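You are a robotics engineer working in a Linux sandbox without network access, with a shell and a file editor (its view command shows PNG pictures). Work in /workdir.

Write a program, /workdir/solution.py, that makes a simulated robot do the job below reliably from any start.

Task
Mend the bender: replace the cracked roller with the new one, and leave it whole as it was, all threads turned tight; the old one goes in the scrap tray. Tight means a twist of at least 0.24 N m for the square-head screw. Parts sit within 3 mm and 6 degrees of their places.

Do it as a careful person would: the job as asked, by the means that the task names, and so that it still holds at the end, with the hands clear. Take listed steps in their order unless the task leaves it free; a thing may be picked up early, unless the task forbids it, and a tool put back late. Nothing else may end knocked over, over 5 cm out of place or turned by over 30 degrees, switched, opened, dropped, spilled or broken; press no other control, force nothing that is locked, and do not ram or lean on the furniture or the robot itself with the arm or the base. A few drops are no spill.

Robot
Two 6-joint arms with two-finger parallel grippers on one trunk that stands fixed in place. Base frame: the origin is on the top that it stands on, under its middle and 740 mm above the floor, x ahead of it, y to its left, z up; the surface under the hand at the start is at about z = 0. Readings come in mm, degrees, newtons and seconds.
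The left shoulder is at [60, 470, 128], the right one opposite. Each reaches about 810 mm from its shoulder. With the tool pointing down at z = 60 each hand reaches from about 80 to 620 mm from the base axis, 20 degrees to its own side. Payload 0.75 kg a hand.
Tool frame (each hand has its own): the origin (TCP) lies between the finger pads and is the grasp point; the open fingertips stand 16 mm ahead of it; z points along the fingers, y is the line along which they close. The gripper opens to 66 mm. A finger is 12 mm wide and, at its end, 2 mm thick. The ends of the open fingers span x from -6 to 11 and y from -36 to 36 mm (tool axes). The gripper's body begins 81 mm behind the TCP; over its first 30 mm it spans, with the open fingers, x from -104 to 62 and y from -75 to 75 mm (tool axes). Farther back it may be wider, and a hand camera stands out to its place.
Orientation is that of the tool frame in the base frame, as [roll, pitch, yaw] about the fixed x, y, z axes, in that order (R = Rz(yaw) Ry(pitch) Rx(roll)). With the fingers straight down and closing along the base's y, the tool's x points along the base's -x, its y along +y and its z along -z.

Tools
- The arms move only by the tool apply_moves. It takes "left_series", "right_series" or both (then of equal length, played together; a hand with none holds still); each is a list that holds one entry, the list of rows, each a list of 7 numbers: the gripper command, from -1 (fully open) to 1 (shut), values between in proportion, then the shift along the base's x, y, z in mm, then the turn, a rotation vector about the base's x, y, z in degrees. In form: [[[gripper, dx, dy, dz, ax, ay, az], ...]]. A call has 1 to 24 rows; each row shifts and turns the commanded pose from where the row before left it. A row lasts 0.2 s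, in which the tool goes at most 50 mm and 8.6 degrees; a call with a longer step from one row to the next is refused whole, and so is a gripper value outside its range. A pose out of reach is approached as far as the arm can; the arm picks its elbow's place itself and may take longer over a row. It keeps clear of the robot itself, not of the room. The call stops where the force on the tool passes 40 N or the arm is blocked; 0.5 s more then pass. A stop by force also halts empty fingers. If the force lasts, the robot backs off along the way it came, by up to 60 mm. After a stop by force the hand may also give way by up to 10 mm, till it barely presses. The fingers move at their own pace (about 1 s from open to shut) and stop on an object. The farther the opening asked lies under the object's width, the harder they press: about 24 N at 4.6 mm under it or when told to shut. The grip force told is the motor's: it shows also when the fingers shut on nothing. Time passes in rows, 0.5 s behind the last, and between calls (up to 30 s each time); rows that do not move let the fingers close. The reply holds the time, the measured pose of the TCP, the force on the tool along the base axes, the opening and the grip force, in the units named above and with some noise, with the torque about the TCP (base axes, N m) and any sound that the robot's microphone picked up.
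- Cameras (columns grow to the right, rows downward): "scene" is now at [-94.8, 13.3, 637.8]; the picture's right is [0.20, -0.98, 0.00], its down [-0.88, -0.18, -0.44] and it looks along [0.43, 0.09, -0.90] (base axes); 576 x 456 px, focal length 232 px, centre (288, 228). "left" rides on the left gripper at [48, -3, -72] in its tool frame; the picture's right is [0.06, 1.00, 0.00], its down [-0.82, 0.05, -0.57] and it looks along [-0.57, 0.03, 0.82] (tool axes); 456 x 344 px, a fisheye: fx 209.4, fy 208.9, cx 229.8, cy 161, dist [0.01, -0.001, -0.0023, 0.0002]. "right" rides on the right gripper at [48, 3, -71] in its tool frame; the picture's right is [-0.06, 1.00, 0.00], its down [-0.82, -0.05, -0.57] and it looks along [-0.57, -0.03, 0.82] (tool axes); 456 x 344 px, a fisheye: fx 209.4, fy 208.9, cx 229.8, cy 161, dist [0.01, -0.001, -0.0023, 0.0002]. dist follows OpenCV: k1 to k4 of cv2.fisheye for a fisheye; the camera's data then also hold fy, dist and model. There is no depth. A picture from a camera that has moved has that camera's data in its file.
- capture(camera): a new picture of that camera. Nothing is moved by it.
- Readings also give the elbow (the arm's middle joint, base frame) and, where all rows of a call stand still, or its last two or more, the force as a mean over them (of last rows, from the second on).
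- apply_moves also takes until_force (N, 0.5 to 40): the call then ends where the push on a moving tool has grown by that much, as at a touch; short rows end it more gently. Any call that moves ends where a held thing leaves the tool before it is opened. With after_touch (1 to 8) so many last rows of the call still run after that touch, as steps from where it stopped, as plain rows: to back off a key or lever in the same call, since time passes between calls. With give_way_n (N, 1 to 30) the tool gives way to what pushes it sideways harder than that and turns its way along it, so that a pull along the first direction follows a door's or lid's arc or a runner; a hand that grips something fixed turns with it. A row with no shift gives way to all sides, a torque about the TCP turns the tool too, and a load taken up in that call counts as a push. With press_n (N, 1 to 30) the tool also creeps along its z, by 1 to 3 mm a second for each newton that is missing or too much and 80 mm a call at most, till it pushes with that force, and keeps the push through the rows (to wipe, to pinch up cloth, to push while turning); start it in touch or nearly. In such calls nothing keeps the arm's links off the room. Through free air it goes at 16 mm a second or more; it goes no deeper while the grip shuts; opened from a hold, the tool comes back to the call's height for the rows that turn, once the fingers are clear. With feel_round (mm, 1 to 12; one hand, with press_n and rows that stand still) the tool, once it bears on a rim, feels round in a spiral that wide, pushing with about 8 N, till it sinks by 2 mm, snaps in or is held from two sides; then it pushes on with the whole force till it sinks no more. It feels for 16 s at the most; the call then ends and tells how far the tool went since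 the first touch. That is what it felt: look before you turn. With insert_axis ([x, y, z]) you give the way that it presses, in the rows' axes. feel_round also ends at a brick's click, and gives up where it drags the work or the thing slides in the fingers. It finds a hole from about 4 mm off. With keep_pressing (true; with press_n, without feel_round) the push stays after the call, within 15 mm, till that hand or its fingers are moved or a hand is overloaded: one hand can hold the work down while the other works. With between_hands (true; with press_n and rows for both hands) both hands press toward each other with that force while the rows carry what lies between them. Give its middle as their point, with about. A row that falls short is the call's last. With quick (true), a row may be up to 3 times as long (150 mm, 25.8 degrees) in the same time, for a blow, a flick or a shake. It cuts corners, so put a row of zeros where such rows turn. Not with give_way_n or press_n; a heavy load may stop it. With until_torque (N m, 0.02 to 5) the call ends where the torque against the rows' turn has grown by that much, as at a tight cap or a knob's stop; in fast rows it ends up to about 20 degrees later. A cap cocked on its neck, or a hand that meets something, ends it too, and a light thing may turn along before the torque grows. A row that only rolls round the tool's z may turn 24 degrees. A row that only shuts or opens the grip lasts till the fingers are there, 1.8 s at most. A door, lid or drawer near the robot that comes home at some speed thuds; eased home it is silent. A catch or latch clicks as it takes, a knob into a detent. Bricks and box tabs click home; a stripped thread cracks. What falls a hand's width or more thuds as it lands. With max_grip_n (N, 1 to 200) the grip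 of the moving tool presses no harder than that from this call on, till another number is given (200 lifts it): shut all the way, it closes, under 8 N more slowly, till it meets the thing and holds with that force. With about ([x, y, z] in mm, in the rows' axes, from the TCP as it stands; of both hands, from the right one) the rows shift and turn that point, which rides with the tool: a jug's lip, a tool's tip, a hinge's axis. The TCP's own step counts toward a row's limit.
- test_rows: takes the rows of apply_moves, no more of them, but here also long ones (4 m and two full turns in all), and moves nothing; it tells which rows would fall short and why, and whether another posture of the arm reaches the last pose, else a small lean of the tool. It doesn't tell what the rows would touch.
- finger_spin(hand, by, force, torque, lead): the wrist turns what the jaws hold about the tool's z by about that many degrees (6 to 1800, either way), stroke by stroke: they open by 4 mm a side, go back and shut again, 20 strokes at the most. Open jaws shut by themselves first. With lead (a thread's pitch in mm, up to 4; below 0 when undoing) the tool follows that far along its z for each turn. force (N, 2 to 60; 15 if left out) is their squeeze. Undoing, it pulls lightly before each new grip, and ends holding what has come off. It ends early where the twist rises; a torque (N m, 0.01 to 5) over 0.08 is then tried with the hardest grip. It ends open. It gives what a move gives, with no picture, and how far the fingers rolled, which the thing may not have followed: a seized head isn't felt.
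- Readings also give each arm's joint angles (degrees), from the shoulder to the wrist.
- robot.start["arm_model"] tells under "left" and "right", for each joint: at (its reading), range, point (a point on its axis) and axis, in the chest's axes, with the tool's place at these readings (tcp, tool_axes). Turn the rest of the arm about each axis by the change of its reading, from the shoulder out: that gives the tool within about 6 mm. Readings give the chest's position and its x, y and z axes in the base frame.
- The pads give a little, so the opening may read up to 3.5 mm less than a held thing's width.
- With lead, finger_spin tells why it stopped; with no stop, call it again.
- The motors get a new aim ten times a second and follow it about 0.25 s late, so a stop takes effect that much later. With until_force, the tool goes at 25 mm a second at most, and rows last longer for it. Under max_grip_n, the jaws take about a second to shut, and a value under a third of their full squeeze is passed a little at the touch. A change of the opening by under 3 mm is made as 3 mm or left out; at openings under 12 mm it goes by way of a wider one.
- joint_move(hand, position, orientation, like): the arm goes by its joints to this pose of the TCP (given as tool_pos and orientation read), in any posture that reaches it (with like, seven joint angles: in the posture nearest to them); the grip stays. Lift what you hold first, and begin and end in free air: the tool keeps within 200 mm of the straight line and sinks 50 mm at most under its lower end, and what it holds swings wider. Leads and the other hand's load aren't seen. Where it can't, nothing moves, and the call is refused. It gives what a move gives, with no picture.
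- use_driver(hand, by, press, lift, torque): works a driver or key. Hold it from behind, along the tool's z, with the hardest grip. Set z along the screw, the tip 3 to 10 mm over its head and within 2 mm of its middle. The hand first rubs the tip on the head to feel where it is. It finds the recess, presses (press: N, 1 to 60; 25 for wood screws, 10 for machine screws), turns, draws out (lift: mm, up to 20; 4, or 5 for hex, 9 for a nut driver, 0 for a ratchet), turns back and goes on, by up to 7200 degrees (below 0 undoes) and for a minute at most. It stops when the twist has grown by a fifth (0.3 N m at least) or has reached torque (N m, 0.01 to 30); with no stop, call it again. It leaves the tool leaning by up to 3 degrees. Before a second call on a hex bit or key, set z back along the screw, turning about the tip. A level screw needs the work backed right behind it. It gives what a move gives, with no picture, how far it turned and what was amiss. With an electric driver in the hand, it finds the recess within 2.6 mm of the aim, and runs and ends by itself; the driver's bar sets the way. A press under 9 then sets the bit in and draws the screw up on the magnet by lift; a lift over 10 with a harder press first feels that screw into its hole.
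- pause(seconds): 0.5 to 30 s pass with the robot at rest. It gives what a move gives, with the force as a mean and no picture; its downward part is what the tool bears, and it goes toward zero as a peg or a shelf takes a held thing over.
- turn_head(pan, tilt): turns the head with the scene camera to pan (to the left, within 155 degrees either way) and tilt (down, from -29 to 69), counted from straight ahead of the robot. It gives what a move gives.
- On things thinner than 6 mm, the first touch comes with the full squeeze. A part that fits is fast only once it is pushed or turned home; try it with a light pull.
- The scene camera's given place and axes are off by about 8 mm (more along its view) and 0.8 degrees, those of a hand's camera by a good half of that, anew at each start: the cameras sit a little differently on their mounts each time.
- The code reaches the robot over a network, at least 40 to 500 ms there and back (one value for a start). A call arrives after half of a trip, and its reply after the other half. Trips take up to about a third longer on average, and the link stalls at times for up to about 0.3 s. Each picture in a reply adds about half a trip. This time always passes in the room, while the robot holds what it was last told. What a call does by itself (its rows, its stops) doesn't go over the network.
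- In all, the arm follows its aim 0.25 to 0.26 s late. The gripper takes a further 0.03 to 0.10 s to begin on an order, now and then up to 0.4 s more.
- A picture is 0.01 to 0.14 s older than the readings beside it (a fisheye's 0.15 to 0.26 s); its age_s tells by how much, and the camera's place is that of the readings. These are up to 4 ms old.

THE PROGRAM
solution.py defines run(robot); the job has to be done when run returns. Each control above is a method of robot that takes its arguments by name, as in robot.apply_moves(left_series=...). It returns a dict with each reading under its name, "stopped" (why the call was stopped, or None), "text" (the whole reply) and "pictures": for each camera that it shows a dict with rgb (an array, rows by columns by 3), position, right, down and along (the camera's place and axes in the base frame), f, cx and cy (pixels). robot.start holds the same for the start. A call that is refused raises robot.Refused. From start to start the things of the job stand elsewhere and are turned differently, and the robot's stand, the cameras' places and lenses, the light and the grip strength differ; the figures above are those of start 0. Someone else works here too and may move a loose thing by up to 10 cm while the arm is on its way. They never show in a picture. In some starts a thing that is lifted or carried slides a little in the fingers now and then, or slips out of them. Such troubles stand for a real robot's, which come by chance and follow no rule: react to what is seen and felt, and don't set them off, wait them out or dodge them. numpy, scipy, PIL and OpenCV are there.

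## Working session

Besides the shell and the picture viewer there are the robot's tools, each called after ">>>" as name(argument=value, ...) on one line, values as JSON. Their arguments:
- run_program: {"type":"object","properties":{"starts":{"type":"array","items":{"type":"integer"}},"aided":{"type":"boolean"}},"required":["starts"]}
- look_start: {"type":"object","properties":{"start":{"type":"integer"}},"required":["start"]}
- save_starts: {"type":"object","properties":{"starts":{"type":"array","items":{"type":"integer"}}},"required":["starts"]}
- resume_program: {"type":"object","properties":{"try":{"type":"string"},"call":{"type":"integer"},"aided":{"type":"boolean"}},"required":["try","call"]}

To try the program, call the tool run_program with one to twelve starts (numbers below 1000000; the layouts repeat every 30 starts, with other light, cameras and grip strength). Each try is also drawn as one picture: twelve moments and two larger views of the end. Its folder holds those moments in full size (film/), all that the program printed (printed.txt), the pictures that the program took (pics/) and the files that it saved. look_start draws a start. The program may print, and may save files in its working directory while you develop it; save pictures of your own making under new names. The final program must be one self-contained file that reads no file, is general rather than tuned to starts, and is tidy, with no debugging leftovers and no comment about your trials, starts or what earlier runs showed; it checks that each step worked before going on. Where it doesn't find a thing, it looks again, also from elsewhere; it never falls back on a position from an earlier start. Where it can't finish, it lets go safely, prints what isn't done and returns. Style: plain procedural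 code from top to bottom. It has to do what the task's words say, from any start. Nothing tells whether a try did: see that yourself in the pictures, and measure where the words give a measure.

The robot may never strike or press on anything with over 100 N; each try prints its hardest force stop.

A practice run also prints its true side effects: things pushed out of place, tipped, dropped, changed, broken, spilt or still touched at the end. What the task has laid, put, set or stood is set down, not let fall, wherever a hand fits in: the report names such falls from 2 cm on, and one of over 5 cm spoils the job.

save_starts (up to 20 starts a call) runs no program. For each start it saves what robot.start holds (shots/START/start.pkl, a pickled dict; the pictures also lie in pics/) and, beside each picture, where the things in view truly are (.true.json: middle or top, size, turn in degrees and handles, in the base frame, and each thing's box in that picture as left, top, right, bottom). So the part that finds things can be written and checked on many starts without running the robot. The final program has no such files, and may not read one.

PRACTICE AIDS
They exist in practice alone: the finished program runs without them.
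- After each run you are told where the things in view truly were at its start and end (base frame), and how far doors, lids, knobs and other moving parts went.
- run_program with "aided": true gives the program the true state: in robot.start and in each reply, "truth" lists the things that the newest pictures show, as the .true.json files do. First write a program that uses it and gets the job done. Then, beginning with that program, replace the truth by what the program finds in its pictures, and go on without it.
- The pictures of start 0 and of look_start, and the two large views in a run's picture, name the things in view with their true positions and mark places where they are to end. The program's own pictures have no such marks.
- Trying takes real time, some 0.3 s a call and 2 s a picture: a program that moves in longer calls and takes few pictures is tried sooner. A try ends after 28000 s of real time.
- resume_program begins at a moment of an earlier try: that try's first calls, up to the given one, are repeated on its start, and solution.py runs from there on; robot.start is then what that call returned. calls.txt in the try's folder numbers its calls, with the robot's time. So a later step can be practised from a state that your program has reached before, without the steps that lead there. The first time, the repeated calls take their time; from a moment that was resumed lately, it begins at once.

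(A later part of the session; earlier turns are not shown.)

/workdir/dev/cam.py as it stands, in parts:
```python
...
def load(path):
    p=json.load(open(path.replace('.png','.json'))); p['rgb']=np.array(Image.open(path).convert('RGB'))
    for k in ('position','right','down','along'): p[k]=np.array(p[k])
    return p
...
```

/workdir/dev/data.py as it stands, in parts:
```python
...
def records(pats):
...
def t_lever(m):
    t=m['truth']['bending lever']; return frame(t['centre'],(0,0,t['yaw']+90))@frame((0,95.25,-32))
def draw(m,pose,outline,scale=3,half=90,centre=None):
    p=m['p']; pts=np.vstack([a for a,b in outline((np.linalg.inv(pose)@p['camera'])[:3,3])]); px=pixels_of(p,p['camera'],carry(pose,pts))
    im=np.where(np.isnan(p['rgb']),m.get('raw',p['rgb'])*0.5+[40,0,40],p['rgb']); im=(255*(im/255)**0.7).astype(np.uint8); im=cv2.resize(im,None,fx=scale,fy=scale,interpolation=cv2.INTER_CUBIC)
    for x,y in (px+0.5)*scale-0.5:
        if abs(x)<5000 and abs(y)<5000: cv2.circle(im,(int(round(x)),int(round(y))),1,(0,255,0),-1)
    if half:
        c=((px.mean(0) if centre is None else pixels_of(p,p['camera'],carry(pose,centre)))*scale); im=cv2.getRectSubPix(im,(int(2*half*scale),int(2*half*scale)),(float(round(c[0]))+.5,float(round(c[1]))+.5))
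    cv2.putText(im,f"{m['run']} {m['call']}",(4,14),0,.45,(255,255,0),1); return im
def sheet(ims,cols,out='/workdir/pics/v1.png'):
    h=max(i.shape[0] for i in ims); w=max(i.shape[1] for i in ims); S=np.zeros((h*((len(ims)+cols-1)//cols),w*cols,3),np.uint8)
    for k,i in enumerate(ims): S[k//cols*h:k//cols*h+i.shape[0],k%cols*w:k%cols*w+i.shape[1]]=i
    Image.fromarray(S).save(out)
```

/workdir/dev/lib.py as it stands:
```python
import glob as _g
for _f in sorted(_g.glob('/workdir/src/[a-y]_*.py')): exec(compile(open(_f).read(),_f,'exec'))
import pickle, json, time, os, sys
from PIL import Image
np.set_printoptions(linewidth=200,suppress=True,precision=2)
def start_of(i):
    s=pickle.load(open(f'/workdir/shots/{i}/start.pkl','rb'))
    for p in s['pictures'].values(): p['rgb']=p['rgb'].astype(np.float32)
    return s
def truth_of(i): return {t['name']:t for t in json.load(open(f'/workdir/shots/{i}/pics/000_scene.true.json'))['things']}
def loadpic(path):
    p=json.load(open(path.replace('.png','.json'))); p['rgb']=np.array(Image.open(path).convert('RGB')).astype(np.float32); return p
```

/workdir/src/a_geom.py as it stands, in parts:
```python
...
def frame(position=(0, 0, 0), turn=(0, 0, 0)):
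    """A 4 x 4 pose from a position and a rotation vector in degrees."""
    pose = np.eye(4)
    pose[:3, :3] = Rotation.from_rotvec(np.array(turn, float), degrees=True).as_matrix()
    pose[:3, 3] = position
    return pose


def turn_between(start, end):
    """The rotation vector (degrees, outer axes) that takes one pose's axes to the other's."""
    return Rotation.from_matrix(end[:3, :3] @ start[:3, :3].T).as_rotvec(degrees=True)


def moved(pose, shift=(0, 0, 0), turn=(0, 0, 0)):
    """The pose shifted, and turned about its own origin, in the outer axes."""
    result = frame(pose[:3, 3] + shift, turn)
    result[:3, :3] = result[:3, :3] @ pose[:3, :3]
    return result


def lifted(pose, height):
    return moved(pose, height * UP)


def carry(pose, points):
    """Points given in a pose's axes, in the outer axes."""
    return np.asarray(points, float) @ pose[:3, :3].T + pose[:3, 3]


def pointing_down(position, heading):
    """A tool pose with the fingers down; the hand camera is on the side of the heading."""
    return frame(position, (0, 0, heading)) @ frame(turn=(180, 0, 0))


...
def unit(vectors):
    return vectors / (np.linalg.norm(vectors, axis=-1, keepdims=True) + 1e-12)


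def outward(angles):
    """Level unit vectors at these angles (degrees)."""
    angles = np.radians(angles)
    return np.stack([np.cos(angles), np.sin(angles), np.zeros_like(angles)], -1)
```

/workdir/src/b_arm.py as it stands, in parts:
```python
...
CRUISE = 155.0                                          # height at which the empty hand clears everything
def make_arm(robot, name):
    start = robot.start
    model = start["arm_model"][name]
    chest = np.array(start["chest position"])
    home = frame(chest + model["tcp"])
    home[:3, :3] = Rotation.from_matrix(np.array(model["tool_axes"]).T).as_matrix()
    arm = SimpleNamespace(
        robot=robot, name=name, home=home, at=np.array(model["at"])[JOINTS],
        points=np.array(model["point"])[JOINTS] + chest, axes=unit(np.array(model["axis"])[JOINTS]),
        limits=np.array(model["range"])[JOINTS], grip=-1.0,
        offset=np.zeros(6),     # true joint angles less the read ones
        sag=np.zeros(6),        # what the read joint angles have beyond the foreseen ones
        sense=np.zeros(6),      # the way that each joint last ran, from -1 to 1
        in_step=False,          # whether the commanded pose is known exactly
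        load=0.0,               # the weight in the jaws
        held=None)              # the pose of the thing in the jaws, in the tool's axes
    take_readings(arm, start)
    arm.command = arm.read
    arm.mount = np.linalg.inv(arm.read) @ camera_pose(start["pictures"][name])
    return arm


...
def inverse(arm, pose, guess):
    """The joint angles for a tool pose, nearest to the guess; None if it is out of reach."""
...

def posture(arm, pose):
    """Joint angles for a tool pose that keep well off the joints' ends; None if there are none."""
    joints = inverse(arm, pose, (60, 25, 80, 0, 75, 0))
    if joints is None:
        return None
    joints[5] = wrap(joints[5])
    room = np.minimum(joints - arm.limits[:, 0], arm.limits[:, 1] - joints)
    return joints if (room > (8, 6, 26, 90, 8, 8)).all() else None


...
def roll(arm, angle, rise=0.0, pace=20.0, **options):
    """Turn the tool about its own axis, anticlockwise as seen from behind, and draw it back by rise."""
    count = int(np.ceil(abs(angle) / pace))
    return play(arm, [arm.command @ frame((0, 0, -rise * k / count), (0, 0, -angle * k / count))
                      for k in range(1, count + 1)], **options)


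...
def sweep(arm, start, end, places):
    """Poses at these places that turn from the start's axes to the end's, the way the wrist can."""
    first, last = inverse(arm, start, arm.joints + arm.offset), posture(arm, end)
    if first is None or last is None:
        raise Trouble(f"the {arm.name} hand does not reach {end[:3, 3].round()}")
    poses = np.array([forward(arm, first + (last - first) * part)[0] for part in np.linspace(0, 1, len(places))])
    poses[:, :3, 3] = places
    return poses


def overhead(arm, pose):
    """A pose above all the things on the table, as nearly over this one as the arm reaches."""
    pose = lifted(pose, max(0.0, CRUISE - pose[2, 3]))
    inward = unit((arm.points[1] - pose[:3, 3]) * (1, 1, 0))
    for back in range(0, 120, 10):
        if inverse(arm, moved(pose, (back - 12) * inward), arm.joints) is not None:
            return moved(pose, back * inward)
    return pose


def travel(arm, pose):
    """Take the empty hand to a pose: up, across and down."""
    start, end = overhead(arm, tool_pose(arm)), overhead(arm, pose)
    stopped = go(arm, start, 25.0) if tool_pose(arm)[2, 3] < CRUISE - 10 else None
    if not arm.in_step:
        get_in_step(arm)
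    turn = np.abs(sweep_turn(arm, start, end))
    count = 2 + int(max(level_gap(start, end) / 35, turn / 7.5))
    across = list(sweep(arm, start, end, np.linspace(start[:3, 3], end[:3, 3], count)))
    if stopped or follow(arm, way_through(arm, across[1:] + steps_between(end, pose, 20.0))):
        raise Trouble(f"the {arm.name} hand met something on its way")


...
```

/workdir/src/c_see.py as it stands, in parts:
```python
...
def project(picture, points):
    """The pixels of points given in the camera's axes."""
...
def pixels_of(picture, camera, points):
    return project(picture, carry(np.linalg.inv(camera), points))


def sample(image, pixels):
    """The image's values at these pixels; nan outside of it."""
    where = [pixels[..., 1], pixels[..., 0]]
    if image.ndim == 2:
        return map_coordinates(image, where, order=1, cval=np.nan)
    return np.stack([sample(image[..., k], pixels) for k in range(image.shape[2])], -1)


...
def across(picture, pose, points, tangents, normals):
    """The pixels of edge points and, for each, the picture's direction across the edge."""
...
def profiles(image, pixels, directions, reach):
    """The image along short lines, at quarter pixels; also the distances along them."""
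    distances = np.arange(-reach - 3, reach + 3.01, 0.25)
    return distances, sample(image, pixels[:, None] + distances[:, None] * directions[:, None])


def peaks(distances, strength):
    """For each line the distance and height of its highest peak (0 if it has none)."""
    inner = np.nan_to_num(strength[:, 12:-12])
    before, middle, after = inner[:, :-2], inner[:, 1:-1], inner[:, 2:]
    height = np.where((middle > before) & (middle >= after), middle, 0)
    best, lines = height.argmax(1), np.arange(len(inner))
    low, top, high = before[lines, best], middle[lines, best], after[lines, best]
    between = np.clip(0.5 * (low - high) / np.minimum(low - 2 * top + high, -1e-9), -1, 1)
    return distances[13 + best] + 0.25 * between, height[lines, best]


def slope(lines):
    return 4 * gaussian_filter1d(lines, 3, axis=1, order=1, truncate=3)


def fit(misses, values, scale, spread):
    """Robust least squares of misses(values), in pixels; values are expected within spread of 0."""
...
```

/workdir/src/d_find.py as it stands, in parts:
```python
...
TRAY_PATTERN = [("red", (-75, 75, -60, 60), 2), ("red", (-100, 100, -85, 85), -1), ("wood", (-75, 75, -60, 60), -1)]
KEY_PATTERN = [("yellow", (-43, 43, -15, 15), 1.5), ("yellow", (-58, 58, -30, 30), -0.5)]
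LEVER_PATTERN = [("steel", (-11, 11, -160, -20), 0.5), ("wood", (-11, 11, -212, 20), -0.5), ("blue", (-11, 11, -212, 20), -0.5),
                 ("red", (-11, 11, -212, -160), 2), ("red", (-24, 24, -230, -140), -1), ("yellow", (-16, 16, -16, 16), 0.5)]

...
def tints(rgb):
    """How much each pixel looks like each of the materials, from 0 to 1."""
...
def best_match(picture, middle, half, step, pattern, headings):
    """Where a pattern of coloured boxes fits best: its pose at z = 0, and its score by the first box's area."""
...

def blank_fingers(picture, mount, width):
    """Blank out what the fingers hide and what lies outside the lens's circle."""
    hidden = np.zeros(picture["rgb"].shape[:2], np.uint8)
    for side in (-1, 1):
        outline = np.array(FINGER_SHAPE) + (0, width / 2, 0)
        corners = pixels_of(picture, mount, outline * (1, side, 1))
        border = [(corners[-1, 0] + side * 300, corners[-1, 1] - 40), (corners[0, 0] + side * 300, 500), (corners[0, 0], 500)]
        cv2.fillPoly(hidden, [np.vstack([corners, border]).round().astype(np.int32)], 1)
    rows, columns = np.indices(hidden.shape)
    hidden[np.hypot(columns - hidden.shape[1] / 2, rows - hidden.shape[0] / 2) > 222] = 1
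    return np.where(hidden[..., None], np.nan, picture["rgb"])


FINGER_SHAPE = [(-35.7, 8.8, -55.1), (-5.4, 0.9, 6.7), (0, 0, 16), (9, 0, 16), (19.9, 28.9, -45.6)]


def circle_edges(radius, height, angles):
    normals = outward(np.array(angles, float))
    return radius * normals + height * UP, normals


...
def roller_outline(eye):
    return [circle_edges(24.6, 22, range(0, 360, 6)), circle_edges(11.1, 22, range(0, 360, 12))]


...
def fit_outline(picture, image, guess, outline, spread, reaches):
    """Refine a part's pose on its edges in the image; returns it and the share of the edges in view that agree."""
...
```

```bash
cd /workdir && sed -i 's/circle_edges(24.6, 22, range(0, 360, 6)), circle_edges(11.1, 22, range/circle_edges(25, 21.3, range(0, 360, 6)), circle_edges(11.3, 21.7, range/' src/d_find.py && cat > dev/t_lever.py <<'E'
exec(open('/workdir/dev/data.py').read())
rng=np.random.default_rng(0); ims=[]; E={}
for m in records(['020*','021*','022*']):
    st=m['stack']
    if m['name']=='scene' or not ('find_lever' in st or 'see_held_lever' in st): continue
    p=m['p']; T=t_lever(m); held='see_held_lever' in st; tr=m['truth']
    tl=tr['bending lever']['tilt']; d=tr['cover disc']['centre'][2]-tr['bending lever']['centre'][2]-19
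    pitch=np.degrees(d/95) if tl else 0
    T=frame(tr['bending lever']['centre'],(0,0,tr['bending lever']['yaw']+90))@frame(turn=(pitch,0,0))@frame((0,95.25,-32))
    img=np.log(p['rgb']+20); 
    img[cv2.dilate(tints(p['rgb'])['yellow'],np.ones((1,1)))>0.5]=np.nan
    if held: g=T@frame((0,-64,40))@frame(rng.normal(0,1,3)*[.5,2,1],rng.normal(0,1,3)*[1.5,.3,.5])@frame((0,64,-40)); sc=1
    else: g,sc=best_match(p,T[:3,3]+(*rng.normal(0,10,2),46),300,2,LEVER_PATTERN,range(0,360,3))
    P,sh=fit_outline(p,img,g,lever_outline,[4,4,4,3,.5,3] if held else [6,6,1.5,1,.5,3],(8,6,4,3,2,2))
    D=np.linalg.inv(T)@P; e=np.r_[D[:3,3],turn_between(np.eye(4),D)]
    Q,sq=fit_outline(p,tints(p['rgb'])['yellow'][...,None]+0*p['rgb'][...,:1],P@frame((0,0,46.5)),disc_outline,[8,8,.5,.3,.3,.01],(10,6,3,2))
    eq=(carry(Q,(0,0,4))-tr['cover disc']['centre'])
    print(m['run'],m['call'],held,m['n'],(np.linalg.inv(T)@g)[:2,3].round(),e,f'{sh:.2f} {sc:.2f} disc',eq,f'{sq:.2f}')
    E.setdefault(held,[]).append(np.r_[e,sh,eq])
    if len(ims)<6 and m['call'] in(60,72,79,174,199,73,54,245): ims.append(draw(m,P,lever_outline,1.5,150,(0,-60,46)))
for k,v in E.items(): print(k,len(v),np.median(v,0),np.std(v,0))
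sheet(ims,3)
E
python dev/t_lever.py
```

```text
020_start0 60 False 164 [ 178. -122.] [ 189.35 -123.82   -1.12    0.88    1.64  137.14] 0.36 0.50 disc [ 190.32 -121.74   -1.64] 0.00
020_start0 66 True 77 [-0.  1.] [ 1.16 -2.05  2.51  3.85  0.39 -0.25] 0.61 1.00 disc [ 1.19 -1.12  0.93] 0.38
020_start0 69 True 79 [ 0. -2.] [ 1.46 -5.55  2.29  3.73 -0.7  -0.07] 0.60 1.00 disc [ 1.08 -0.76  0.86] 0.58
020_start0 72 True 79 [-1. -2.] [-0.04  2.96 -0.76  0.73 -0.07 -0.29] 0.62 1.00 disc [ 0.25  1.81 -0.67] 0.64
020_start0 79 False 132 [224. -29.] [228.38 -26.65   0.23   2.73   0.89 107.59] 0.47 0.50 disc [ 189.66 -134.98    0.24] 0.00
021_start0 162 False 138 [221. -31.] [225.86 -22.81   2.1    1.39  -0.57 102.33] 0.31 0.50 disc [ 187.86 -129.93    2.08] 0.00
021_start0 168 True 83 [ 0. -1.] [ 0.86  4.89 -1.66  2.38 -0.22  0.29] 0.77 1.00 disc [ 2.02  1.9  -2.07] 0.67
021_start0 171 True 89 [-1.  0.] [ 0.66  4.64 -0.69  2.86 -0.04  0.32] 0.73 1.00 disc [ 1.55  1.11 -1.57] 0.69
021_start0 174 True 90 [-1.  1.] [ 1.04  0.45 10.09  8.2  -0.22  0.21] 0.57 1.00 disc [-1.11 -8.8   8.95] 0.24
021_start0 178 True 85 [-1.  1.] [-0.43  5.94 -2.79  1.83  0.52  0.08] 0.69 1.00 disc [ 1.83  4.27 -2.74] 0.62
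021_start0 181 True 80 [1. 1.] [ 0.16  4.96 -1.23  2.72 -0.26 -0.33] 0.76 1.00 disc [-0.5   3.08 -1.16] 0.69
021_start0 184 True 80 [-0.  2.] [-1.49  2.82  6.41  6.84 -0.3   0.84] 0.70 1.00 disc [-2.04 -4.47  4.99] 0.38
021_start0 187 True 79 [-0. -3.] [ 0.22  4.65 -1.52  2.21  0.   -0.34] 0.82 1.00 disc [ 0.25  2.99 -1.46] 0.73
021_start0 190 True 86 [0. 0.] [-0.18  4.21 -0.78  2.52 -0.03  0.1 ] 0.80 1.00 disc [ 0.35  3.47 -1.31] 0.73
021_start0 193 True 80 [ 0. -3.] [ 1.    5.69 -2.66  1.85 -0.41 -0.06] 0.85 1.00 disc [ 0.93  3.92 -2.07] 0.80
021_start0 199 False 149 [210.  -8.] [224.81 -12.84  -0.85   1.78   1.86  98.24] 0.47 0.50 disc [226.81 -13.4   -1.39] 0.00
022_start1 54 False 143 [-103.  247.] [-109.38  265.32    1.46    0.33   -2.8  -115.51] 0.56 0.45 disc [-110.69  267.19    0.91] 0.00
022_start1 60 True 59 [-1. -2.] [ 0.15  3.14 -0.15  2.06  0.09  0.01] 0.62 1.00 disc [ 0.22  2.63 -1.22] 0.62
022_start1 63 True 70 [0. 5.] [ 0.23  4.91  8.31  6.82 -0.15  0.07] 0.68 1.00 disc [ 0.88 -6.48  6.96] 0.29
022_start1 66 True 68 [1. 1.] [ 1.63  3.15 -2.21 -0.58 -0.49 -0.42] 0.58 1.00 disc [ 0.58  2.13 -1.27] 0.60
022_start1 73 False 117 [1. 3.] [ 1.54  8.96  1.34  2.69 -0.15 -0.38] 0.65 0.45 disc [ 1.3   0.12 -0.17] 0.73
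022_start1 150 False 87 [144. 160.] [146.25 152.54   4.61   0.23  -1.73 164.71] 0.57 0.44 disc [200.74  60.27   0.9 ] 0.00
022_start1 156 True 66 [ 1. -2.] [ 2.89  5.47 -4.12 -0.94 -0.95 -0.94] 0.63 1.00 disc [ 4.13  3.78 -3.62] 0.44
022_start1 159 True 71 [-0.  0.] [ 1.3   2.9   0.28  1.8   0.25 -0.62] 0.72 1.00 disc [ 1.56  0.51 -0.76] 0.76
022_start1 163 True 69 [0. 3.] [ 0.63  5.22 -0.25  2.49  0.03 -0.28] 0.67 1.00 disc [-0.01  2.26 -0.82] 0.80
022_start1 166 True 65 [ 0. -4.] [ 2.04 -2.44 -0.6   1.61 -0.74 -0.37] 0.61 1.00 disc [-0.15  2.89 -1.08] 0.60
022_start1 172 False 128 [-2. -0.] [-0.81  2.05  0.12  3.18 -0.03  0.26] 0.87 0.46 disc [ 0.63  1.23 -0.87] 0.44
022_start3 54 False 101 [199.  10.] [210.11   9.34   0.65   0.52   0.66  93.06] 0.50 0.49 disc [210.77   9.68   0.15] 0.00
022_start3 60 True 59 [-1.  4.] [ 0.91 -1.    6.89  6.19  0.53 -0.25] 0.68 1.00 disc [-1.06 -5.27  5.75] 0.24
022_start3 63 True 66 [-1.  3.] [-0.42  1.02  4.69  4.15  0.36  0.29] 0.66 1.00 disc [ 0.19 -2.8   1.81] 0.51
022_start3 66 True 70 [-0. -1.] [-0.61  2.27 -0.4   0.52  0.17  0.35] 0.67 1.00 disc [ 0.3   0.83 -0.11] 0.62
022_start3 73 False 105 [101. 182.] [ 92.54 182.07   6.77  -0.54  -5.02 161.96] 0.38 0.50 disc [166.45 113.87   2.4 ] 0.00
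022_start3 216 False 120 [107. 173.] [102.67 167.29   4.65   0.7   -1.71 152.16] 0.41 0.50 disc [169.87  97.11   0.63] 0.00
022_start3 222 True 65 [ 2. -3.] [ 1.32  3.92 -0.07  2.59 -0.55 -0.06] 0.77 1.00 disc [ 1.02  0.21 -0.66] 0.64
022_start3 228 False 112 [103. 187.] [102.39 183.16   6.58  -0.32  -3.32 154.43] 0.50 0.50 disc [169.8  119.24   2.21] 0.00
022_start3 235 True 62 [ 1. -1.] [ 1.38  2.77  1.38  3.48 -0.01 -0.27] 0.72 1.00 disc [ 2.    0.23 -0.52] 0.62
022_start3 238 True 62 [0. 2.] [ 2.22  3.89  5.92  5.75 -0.25 -0.56] 0.55 1.00 disc [ 0.61 -6.33  6.12] 0.35
022_start3 241 True 67 [1. 1.] [ 2.22  3.54  1.01  3.04 -0.63 -0.27] 0.67 1.00 disc [ 1.45 -0.99  0.14] 0.51
022_start3 245 True 65 [-0. -2.] [-0.45  2.4   1.01  2.64 -0.1   0.27] 0.74 1.00 disc [-0.    1.06 -0.59] 0.76
022_start3 248 True 67 [1. 2.] [ 0.    3.35  0.73  2.83 -0.5   0.05] 0.70 1.00 disc [0.25 1.91 0.01] 0.82
022_start3 251 True 64 [1. 2.] [ 0.81  2.05  2.54  3.58 -0.42 -0.14] 0.67 1.00 disc [ 0.75 -0.24  0.61] 0.73
022_start3 254 True 67 [-0.  1.] [ 0.95  3.33  2.06  3.22 -0.42 -0.13] 0.70 1.00 disc [0.22 0.56 0.34] 0.87
022_start3 257 True 72 [-0. -2.] [-0.12  2.92  1.09  2.75 -0.   -0.22] 0.69 1.00 disc [ 0.49  1.2  -0.23] 0.76
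022_start3 260 True 63 [-0.  5.] [ 1.    2.19  8.56  6.65 -0.57 -0.08] 0.60 1.00 disc [-0.02 -6.76  7.18] 0.36
022_start3 266 False 135 [-136.  204.] [-137.38  204.36    2.04    0.21   -3.44  175.54] 0.53 0.49 disc [-138.34  203.63    1.5 ] 0.00
022_start6 54 False 159 [-147.  241.] [-129.38  244.45    0.92    0.12   -2.01 -175.05] 0.56 0.50 disc [-129.5   245.85    0.4 ] 0.00
022_start6 60 True 73 [-1. -3.] [ 1.09  2.61 -2.6   0.96 -0.26 -0.3 ] 0.77 1.00 disc [ 0.53  4.27 -2.73] 0.58
022_start6 63 True 77 [ 1. -1.] [ 0.76  2.23 -1.59 -0.59 -0.36 -0.04] 0.64 1.00 disc [-0.02  1.58 -0.95] 0.56
022_start6 66 True 82 [2. 2.] [ 0.64  2.76 -3.14 -1.19 -0.86 -0.19] 0.62 1.00 disc [ 0.99  4.54 -3.06] 0.51
022_start6 73 False 115 [255. -98.] [ 241.8   -94.26   -1.09    0.83    1.29 -127.92] 0.31 0.40 disc [ 165.51 -200.93    0.4 ] 0.00
022_start6 147 False 124 [266. -19.] [265.97 -19.67   2.6    0.01  -1.72 118.66] 0.42 0.49 disc [ 222.39 -147.11    2.51] 0.00
022_start6 153 True 65 [-1. -1.] [ 1.79  3.24 -1.07  1.14 -0.2  -0.26] 0.77 1.00 disc [ 2.4   1.34 -1.39] 0.73
022_start6 156 True 75 [ 0. -2.] [ 1.85  4.37 -1.83  1.72  0.2  -0.3 ] 0.78 1.00 disc [ 2.85  1.98 -1.99] 0.71
022_start6 159 True 77 [-1.  2.] [ 2.26  4.51 -1.84  2.06 -0.3  -0.3 ] 0.71 1.00 disc [ 3.26  2.28 -2.64] 0.64
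022_start6 163 True 78 [-1. -1.] [ 1.04  2.12 -1.56 -0.69 -0.3  -0.54] 0.68 1.00 disc [ 0.53  2.23 -0.98] 0.71
022_start6 166 True 78 [-1. -1.] [ 0.43  4.27 -6.09 -3.58  0.8  -0.69] 0.67 1.00 disc [ 1.22  6.36 -6.92] 0.49
022_start6 169 True 80 [ 0. -3.] [ 1.93  4.66 -3.3  -0.95 -0.03 -1.13] 0.65 1.00 disc [-0.01  4.18 -2.64] 0.47
022_start6 172 True 78 [-0.  2.] [ 2.14  3.41 -1.23  0.95 -0.27 -0.51] 0.62 1.00 disc [ 0.6   2.92 -1.07] 0.84
022_start6 175 True 77 [-2. -1.] [ 0.25  5.49 -5.41  0.59 -0.14  0.13] 0.70 1.00 disc [ 0.82  6.13 -4.78] 0.44
022_start6 181 False 141 [201.  -8.] [195.01 -16.82  -1.01   0.54   0.37 102.83] 0.47 0.48 disc [195.85 -20.04  -1.51] 0.00
022_start7 57 False 102 [ 0. -2.] [-0.19  0.89  4.75  3.35  0.02 -0.26] 0.78 0.43 disc [-0.94 -1.64  3.95] 0.40
022_start7 63 True 58 [-1.  1.] [ 0.79  2.56 -2.23  0.99 -0.45 -0.18] 0.67 1.00 disc [ 0.51  4.13 -2.66] 0.62
022_start7 66 True 67 [ 1. -3.] [ 0.17  1.93 -3.33 -1.97 -0.38 -0.03] 0.72 1.00 disc [-0.57  2.56 -2.72] 0.49
022_start7 73 False 109 [ 91. 185.] [ 91.54 189.96   8.18  -0.44  -2.72 159.74] 0.41 0.47 disc [171.3  121.37   3.68] 0.00
False 19 [102.67   8.96   1.46   0.54  -0.57 102.83   0.47 169.87   1.23   0.63] [127.65 117.95   2.8    1.19   1.89 105.28   0.14 123.95 131.64   1.6 ]
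True 45 [ 0.86  3.15 -0.69  2.21 -0.22 -0.19  0.68  0.53  1.9  -0.98] [0.91 2.22 3.61 2.42 0.37 0.35 0.07 1.11 3.42 3.15]
```

View /workdir/pics/v1.png

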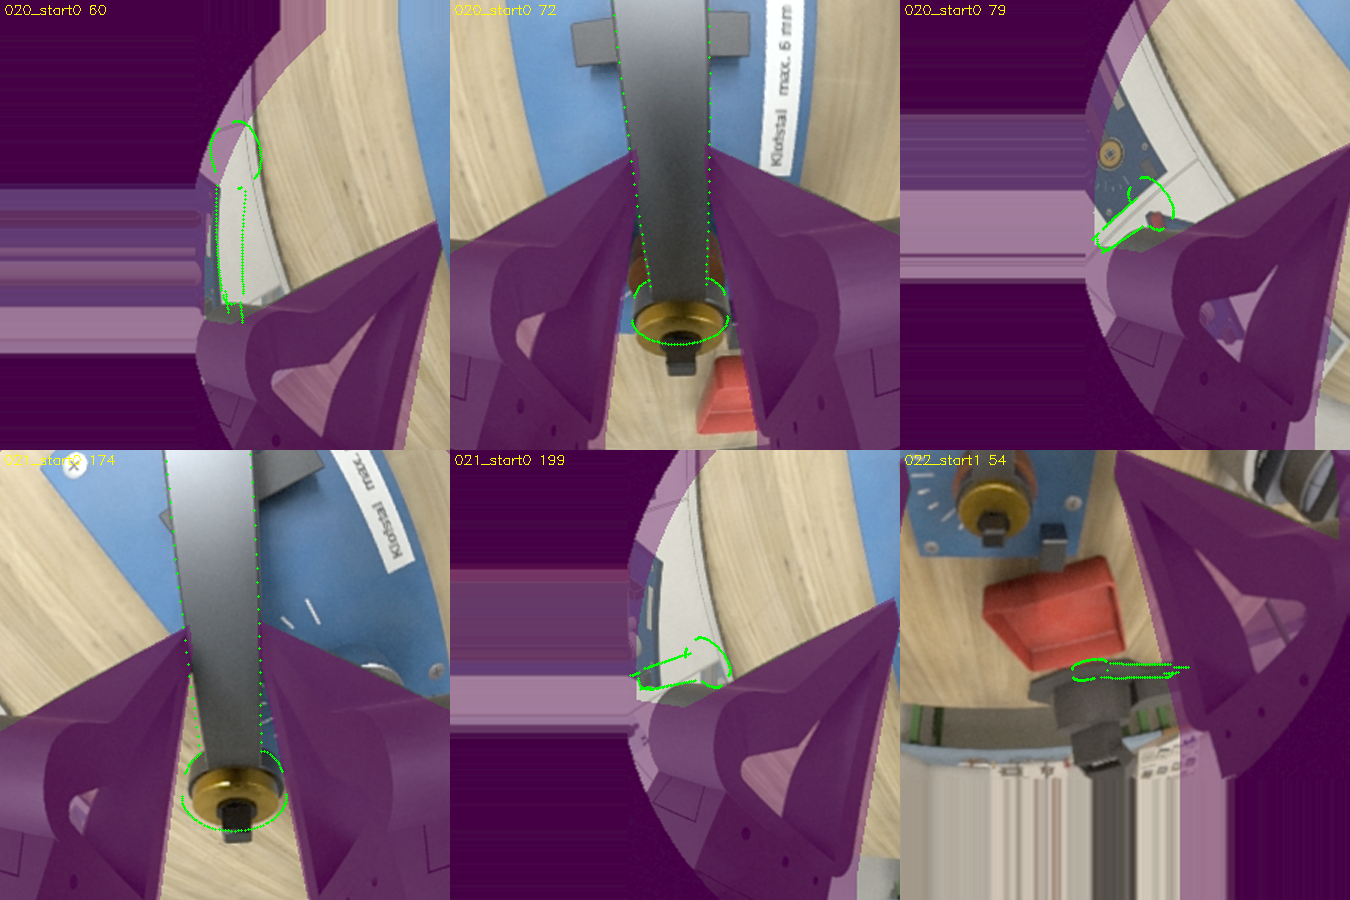

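```bash
cd /workdir && cat > dev/t_l2.py <<'E'
exec(open('/workdir/dev/data.py').read())
ims=[]
for m in records(['021*','022_start3','022_start6']):
    if (m['run'],m['call']) in (('021_start0',204),('021_start0',199),('022_start3',11),('022_start6',54),('022_start6',60)):
        p=m['p']; p['rgb']=m['raw']; b=m['bench']
        ys=np.arange(-225,40,0.2); xs=np.arange(-28,28,0.2)
        g=np.stack(np.meshgrid(xs,ys,46.,indexing='ij'),-1)[:,:,0]
        im=np.nan_to_num(sample(p['rgb'],pixels_of(p,p['camera'],carry(t_lever(m),g)))); im=(255*(im/255)**.7).astype(np.uint8).copy()
        for x in (-11,11):
            for y in range(-220,0,10): cv2.circle(im,(int((y+225)*5),int((x+28)*5)),1,(0,255,0),-1)
        for a in outward(np.arange(0,360,15.)): cv2.circle(im,(int((22*a[1]+225)*5),int((22*a[0]+28)*5)),1,(0,255,0),-1)
        cv2.putText(im,f"{m['run']} {m['call']} {(np.linalg.inv(t_lever(m))@p['camera'])[:3,3].round()}",(4,14),0,.45,(255,255,0),1)
        ims.append(im)
sheet(ims,1)
E
python dev/t_l2.py
```

```text
(no output)
```

View /workdir/pics/v1.png

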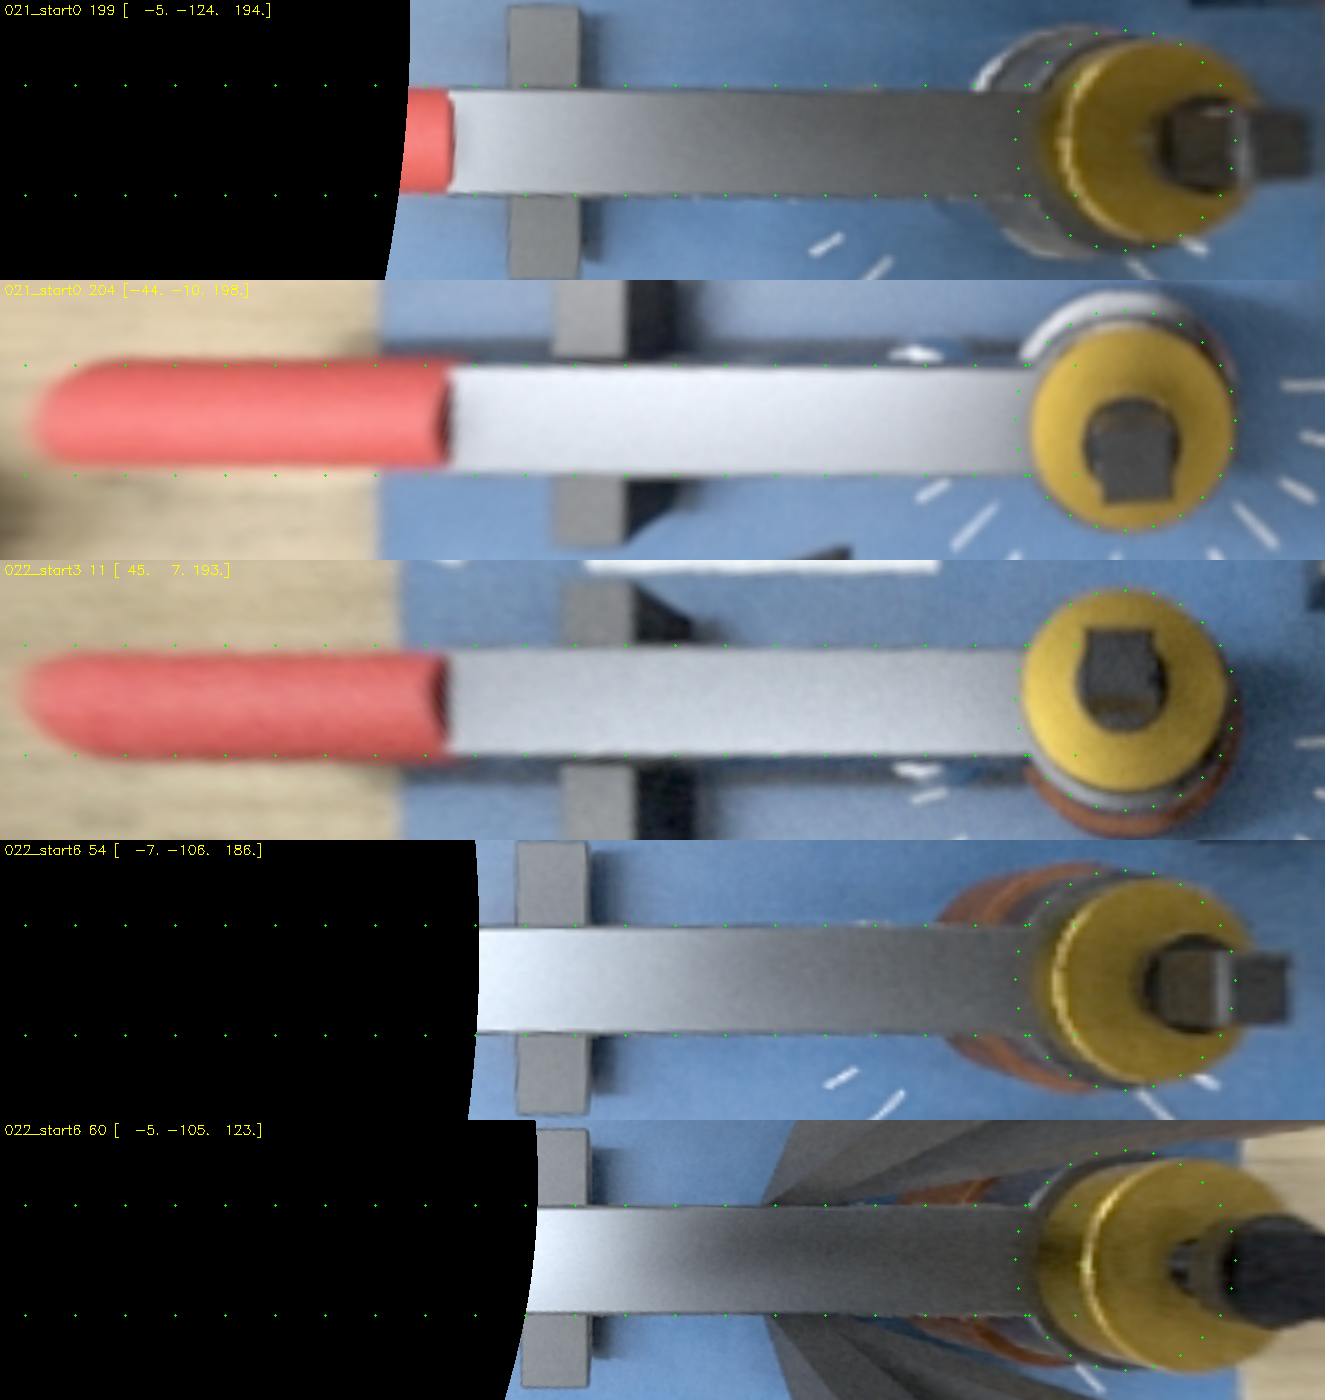

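```bash
cd /workdir && python - <<'E'
s=open('src/d_find.py').read()
s=s[:s.index("def circle_edges")]+'''def circle_edges(radius, height, angles, middle=(0, 0)):
    """Points on a level circle and their outward normals; a radius below 0 makes it a hole."""
    normals = outward(np.array(angles, float))
    return radius * normals + (*middle, height), normals


def drop_to_foot(points, normals, eye, foot):
    """Turn a top's rim into the outline of the upright body: where the side shows, its foot is the edge."""
    points[((eye - points) * normals).sum(1) > 0, 2] = foot
    return points, normals


def roller_outline(tint):
    return lambda eye: [(*circle_edges(25, 21.3, range(0, 360, 6)), tint), (*circle_edges(-11.3, 21.7, range(0, 360, 12)), tint)]


def disc_edges(eye, middle):
    points, normals = drop_to_foot(*circle_edges(19, 53.2, range(0, 360, 5), middle), eye, 46.8)
    clear = (unit(eye - points) * normals).sum(1) < 0.35        # the near side mirrors the dark lever
    return points[clear], normals[clear], "yellow"


def lever_outline(disc):
    """The lever's edges, with those of the disc that lies on its eye at this offset (or None)."""
    def sides(ys, height):
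        return np.array([[(10.8 * side, y, height), (side, 0, 0)] for side in (-1, 1) for y in ys], float).transpose(1, 0, 2)

    def edges(eye):
        collar = np.array([[(x, -135, 40 + np.sqrt(110 - x * x)), (0, 1, 0)] for x in range(-8, 9)]).transpose(1, 0, 2)
        return [(*drop_to_foot(*sides(range(-131, -26, 4), 45.6), eye, 34.4), "steel"), (*sides(range(-198, -138, 5), 40), "red"),
                (*collar, "red")] + ([] if disc is None else [disc_edges(eye, disc)])
    return edges


def fit_outline(picture, guess, outline, spread, reaches=(8, 5, 3, 2, 2)):
    """Refine a part's pose on its edges; returns it and the share of the edges in view that agree."""
    start = np.linalg.inv(picture["camera"]) @ guess
    parts = outline(np.linalg.inv(start)[:3, 3])
    points, normals = (np.vstack([part[k] for part in parts]) for k in (0, 1))
    materials = np.concatenate([[part[2]] * len(part[0]) for part in parts])
    tangents, values = np.cross(normals, UP), np.zeros(6)
    for reach in reaches:
        pixels, directions = across(picture, start @ frame(values[:3], values[3:]), points, tangents, normals)
        distances, lines = profiles(picture["rgb"], pixels, directions, reach)
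        share = sum(shares * (materials == name)[:, None] for name, shares in tints(lines).items())
        level = gaussian_filter1d(np.nan_to_num(lines.mean(-1), nan=100), 6, axis=1) + 30
        strength = np.linalg.norm(slope(lines), axis=-1) / level
        weight = np.roll(share, 8, 1) * (1 - 0.6 * np.roll(share, -8, 1))
        distance, height = peaks(distances, strength, weight)
        good, in_view = height > 0.04, np.isfinite(strength[:, len(distances) // 2])
        if good.sum() < 12:
            return guess, 0.0
        seen = (pixels + distance[:, None] * directions)[good]

        def misses(values):
            placed = carry(start @ frame(values[:3], values[3:]), points[good])
            return ((project(picture, placed) - seen) * directions[good]).sum(1)

        values, miss = fit(misses, values, max(reach / 4, 0.6), spread)
    return guess @ frame(values[:3], values[3:]), (np.abs(miss) < 0.8).sum() / max(in_view.sum(), 30)
'''
s=s.replace('''[("steel", (-11, 11, -160, -20), 0.5), ("wood", (-11, 11, -212, 20), -0.5), ("blue", (-11, 11, -212, 20), -0.5),
                 ("red", (-11, 11, -212, -160), 2), ("red", (-24, 24, -230, -140), -1), ("yellow", (-16, 16, -16, 16), 0.5)]''',
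'''[("red", (-10, 10, -210, -136), 2), ("red", (-24, 24, -230, -115), -1), ("steel", (-10, 10, -134, -20), 0.2),
                 ("wood", (-10, 10, -210, 20), -0.3), ("blue", (-10, 10, -210, 20), -0.3), ("yellow", (-16, 16, -14, 26), 0.6)]''')
open('src/d_find.py','w').write(s)
s=open('src/c_see.py').read()
s=s.replace('''def peaks(distances, strength):
    """For each line the distance and height of its highest peak (0 if it has none)."""''','''def peaks(distances, strength, weight=None):
    """For each line the distance and (weighted) height of its highest peak; 0 if it has none."""''')
s=s.replace('''    best, lines = height.argmax''','''    height *= 1 if weight is None else weight[:, 13:-13]
    best, lines = height.argmax''')
open('src/c_see.py','w').write(s)
s=open('dev/data.py').read()
s=s.replace("[a for a,b in outline(","[a[0] for a in outline(")
s+='''
def t_lever3(m):
    tr=m['truth']; tl=tr['bending lever']['tilt']; d=tr['cover disc']['centre'][2]-tr['bending lever']['centre'][2]-19
    pitch=np.degrees((d+.7)/95) if tl else 0
    return frame(tr['bending lever']['centre'],(0,0,tr['bending lever']['yaw']+90))@frame(turn=(pitch,0,0))@frame((0,95.25,-32))
'''
open('dev/data.py','w').write(s)
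E
cat > dev/t_disc.py <<'E'
exec(open('/workdir/dev/data.py').read())
rng=np.random.default_rng(0); ims=[]; E={}
for m in records(['020*','021*','022*']):
    st=m['stack']
    kind=[k for k in ('find_lever','see_held_lever','come_down_on_screw') if k in st]
    if m['name']=='scene' or not kind: continue
    p=m['p']; T=t_lever3(m); tr=m['truth']; c=np.array(tr['cover disc']['centre'])
    G=T.copy(); G[:3,3]=c-50*T[:3,2]
    g=moved(G,rng.normal(0,1.5,3))
    Q,sq=fit_outline(p,g@frame((0,0,50)),lambda e:[(lambda a:(a[0]-(0,0,50),)+a[1:])(disc_edges(e+(0,0,50),(0,0)))],[8,8,8,.01,.01,.01]); Q=Q@frame((0,0,-50))
    e=m['tool'][:3,:3].T@(Q-G)[:3,3]
    E.setdefault(kind[0],[]).append(np.r_[e,sq])
    if np.abs(e).max()>2.5 or sq<.6: print(m['run'],m['call'],kind,e,sq); ims.append(draw(m,Q,lambda e:[disc_edges(e,(0,0))],3,50))
for k,v in E.items(): print(k,len(v),np.median(v,0),np.std(v,0))
if ims: sheet(ims[:12],4)
E
python dev/t_disc.py | tail -30
```

```text
022_start1 73 ['find_lever'] [-2.55 -0.89  2.45] 0.660377358490566
022_start1 150 ['find_lever'] [-2.82 -0.23  2.67] 0.6226415094339622
022_start1 163 ['see_held_lever'] [ 2.62  0.52 -2.98] 0.7142857142857143
022_start1 166 ['see_held_lever'] [-3.34  0.29 -0.27] 0.5102040816326531
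022_start1 172 ['find_lever'] [-2.61 -0.12  2.65] 0.6296296296296297
022_start3 54 ['find_lever'] [ 0.15  0.46 -0.39] 0.5818181818181818
022_start3 60 ['see_held_lever'] [-3.77 -0.74  0.94] 0.62
022_start3 216 ['find_lever'] [ 0.99 -1.25 -1.96] 0.5925925925925926
022_start3 222 ['see_held_lever'] [-3.25 -1.13  0.89] 0.48
022_start3 235 ['see_held_lever'] [-2.87 -2.09  0.81] 0.64
022_start3 248 ['see_held_lever'] [ 1.82 -0.1  -2.75] 0.7755102040816326
022_start3 251 ['see_held_lever'] [ 2.35 -0.83 -2.54] 0.76
022_start3 254 ['see_held_lever'] [ 2.23 -0.22 -2.64] 0.7
022_start3 266 ['find_lever'] [-2.48 -0.1   2.09] 0.5818181818181818
022_start3 275 ['come_down_on_screw'] [-1.81  0.08  2.57] 0.7096774193548387
022_start6 15 ['come_down_on_screw'] [-1.45 -0.48  2.55] 0.8636363636363636
022_start6 54 ['find_lever'] [-2.72  0.01  2.52] 0.5925925925925926
022_start6 60 ['see_held_lever'] [-3.98 -0.54  1.05] 0.52
022_start6 63 ['see_held_lever'] [ 2.59  0.33 -2.39] 0.84
022_start6 147 ['find_lever'] [-2.41 -0.67  2.58] 0.7090909090909091
022_start6 175 ['see_held_lever'] [-2.84 -0.36  0.61] 0.6346153846153846
022_start6 181 ['find_lever'] [-2.59 -0.47  2.39] 0.5454545454545454
022_start6 190 ['come_down_on_screw'] [-1.75  0.25  2.84] 0.8208955223880597
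022_start6 248 ['come_down_on_screw'] [-2.25  0.44  3.75] 0.8412698412698413
022_start6 255 ['come_down_on_screw'] [-1.5   0.28  2.7 ] 0.8656716417910447
022_start7 57 ['find_lever'] [-0.24  0.12  0.7 ] 0.5925925925925926
022_start7 63 ['see_held_lever'] [-3.02 -0.5   0.71] 0.58
come_down_on_screw 24 [-0.96  0.06  1.91  0.79] [0.61 0.26 0.96 0.09]
find_lever 19 [-1.82 -0.34  1.84  0.62] [1.57 0.5  1.73 0.05]
see_held_lever 45 [ 1.03 -0.45 -1.31  0.7 ] [2.56 0.61 1.31 0.09]
```

```bash
cd /workdir && rm -rf src_v2 && cp -r src src_v2 && python - <<'E'
import json; print([(t['name'],t['size'],t['foot_top_z']) for t in json.load(open('/workdir/shots/3/pics/000_scene.true.json'))['things']])
s=open('src/d_find.py').read()
s=s[:s.index("def fit_outline")]+'''def find_edges(picture, pose, outline, reach):
    """The outline's points that show an edge nearby, those edges' pixels and directions, and how many points are in view."""
    in_camera = np.linalg.inv(picture["camera"]) @ pose
    parts = outline(np.linalg.inv(in_camera)[:3, 3])
    points, normals = (np.vstack([part[k] for part in parts]) for k in (0, 1))
    materials = np.concatenate([[part[2]] * len(part[0]) for part in parts])
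    pixels, directions = across(picture, in_camera, points, np.cross(normals, UP), normals)
    distances, lines = profiles(picture["rgb"], pixels, directions, reach)
    share = sum(shares * (materials == name)[:, None] for name, shares in tints(lines).items())
    level = gaussian_filter1d(np.nan_to_num(lines.mean(-1), nan=100), 6, axis=1) + 30
    strength = np.linalg.norm(slope(lines), axis=-1) / level
    distance, height = peaks(distances, strength, np.roll(share, 8, 1) * (1 - 0.6 * np.roll(share, -8, 1)))
    good, in_view = height > 0.04, np.isfinite(strength[:, len(distances) // 2])
    return points[good], (pixels + distance[:, None] * directions)[good], directions[good], in_view.sum()


def fit_outline(pictures, guess, outline, pivot, spread):
    """Refine a part's pose on its edges; returns it and the share of the edges in view that agree.

    The spread tells how far it may shift and turn about the pivot, in its own axes."""
    def pose_for(values):
        return guess @ frame(pivot + values[:3], values[3:]) @ frame(np.negative(pivot))

    def misses(values):
        pose = pose_for(values)
        return np.concatenate([((pixels_of(picture, picture["camera"], carry(pose, points)) - pixels) * directions).sum(1)
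                               for picture, (points, pixels, directions, _) in zip(pictures, found)])

    values = np.zeros(6)
    for reach in (10, 7, 5, 3, 2, 2):
        found = [find_edges(picture, pose_for(values), outline, reach) for picture in pictures]
        values, miss = fit(misses, values, max(reach / 4, 0.6), spread)
    return pose_for(values), (np.abs(miss) < 0.9).sum() / max(30, sum(edges[3] for edges in found))
'''
s=s.replace('''KEY_PATTERN''','''RUST_PATTERN = [("rust", (-21, 21, -21, 21), 1.5), ("rust", (-36, 36, -36, 36), -0.5)]
DISC_PATTERN = [("yellow", (-19, 19, -19, 19), 1)]
KEY_PATTERN''',1)
s=s.replace('''FINGER_SHAPE = [(-35.7, 8.8, -55.1), (-5.4, 0.9, 6.7), (0, 0, 16), (9, 0, 16), (19.9, 28.9, -45.6)]


''','').replace('''def blank_fingers''','''FINGER_SHAPE = [(-35.7, 8.8, -55.1), (-5.4, 0.9, 6.7), (0, 0, 16), (9, 0, 16), (19.9, 28.9, -45.6)]


def blank_fingers''')
open('src/d_find.py','w').write(s)

s=open('src/b_arm.py').read()
s=s.replace("""        in_step=False, ""","""        taught=False,           # whether the offsets have been measured
        in_step=False, """)
old=s[s.index("def overhead"):s.index("def travel")]
new='''def within_reach(arm, pose):
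    """The pose, drawn toward the shoulder as far as the arm needs."""
    inward = unit((arm.points[1] - pose[:3, 3]) * (1, 1, 0))
    for back in range(0, 160, 10):
        if posture(arm, moved(pose, back * inward), 16) is not None:
            return moved(pose, back * inward)
    return pose


def overhead(arm, pose):
    """A pose above all the things on the table, as nearly over this one as the arm reaches."""
    return within_reach(arm, lifted(pose, max(0.0, CRUISE - pose[2, 3])))


'''
s=s.replace(old,new)
s=s.replace("def posture(arm, pose):","def posture(arm, pose, bend=26):").replace("(8, 6, 26, 90, 8, 8)","(8, 6, bend, 90, 8, 2)")
s=s.replace("posture(arm, end)\n","posture(arm, end, 10)\n")
open('src/b_arm.py','w').write(s)
E
python - <<'E'
exec(open('/workdir/dev/lib.py').read())
s=start_of(0); a=make_arm(SimpleNamespace(start=s),'left'); print(a.limits.T)
for r in (540,560,570,580,590,600,610):
    for z in (23,110,155):
        j=inverse(a,pointing_down((60+r*.6,470-r*.8,z),180),(60,25,80,0,75,0)); print(r,z,None if j is None else j.round(),end=' | ')
    print()
E
```

```text
[[-175. -104.    2. -175. -105. -175.]
 [ 175.   70.  178.  175.  126.  175.]]
540 23 [53. 44. 62.  0. 74. 53.] | 540 110 [53. 40. 51.  0. 89. 53.] | 540 155 [53. 41. 41.  0. 98. 53.] | 
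560 23 [53. 49. 52.  0. 79. 53.] | 560 110 [53. 47. 39.  0. 94. 53.] | 560 155 [ 53.  52.  20.   0. 108.  53.] | 
570 23 [53. 52. 46.  0. 82. 53.] | 570 110 [53. 52. 30.  0. 98. 53.] | 570 155 None | 
580 23 [53. 56. 39.  0. 85. 53.] | 580 110 None | 580 155 None | 
590 23 [53. 60. 30.  0. 89. 53.] | 590 110 None | 590 155 None | 
600 23 None | 600 110 None | 600 155 None | 
610 23 None | 610 110 None | 610 155 None | Traceback (most recent call last):
  File "<stdin>", line 1, in <module>
KeyError: 'foot_top_z'
```

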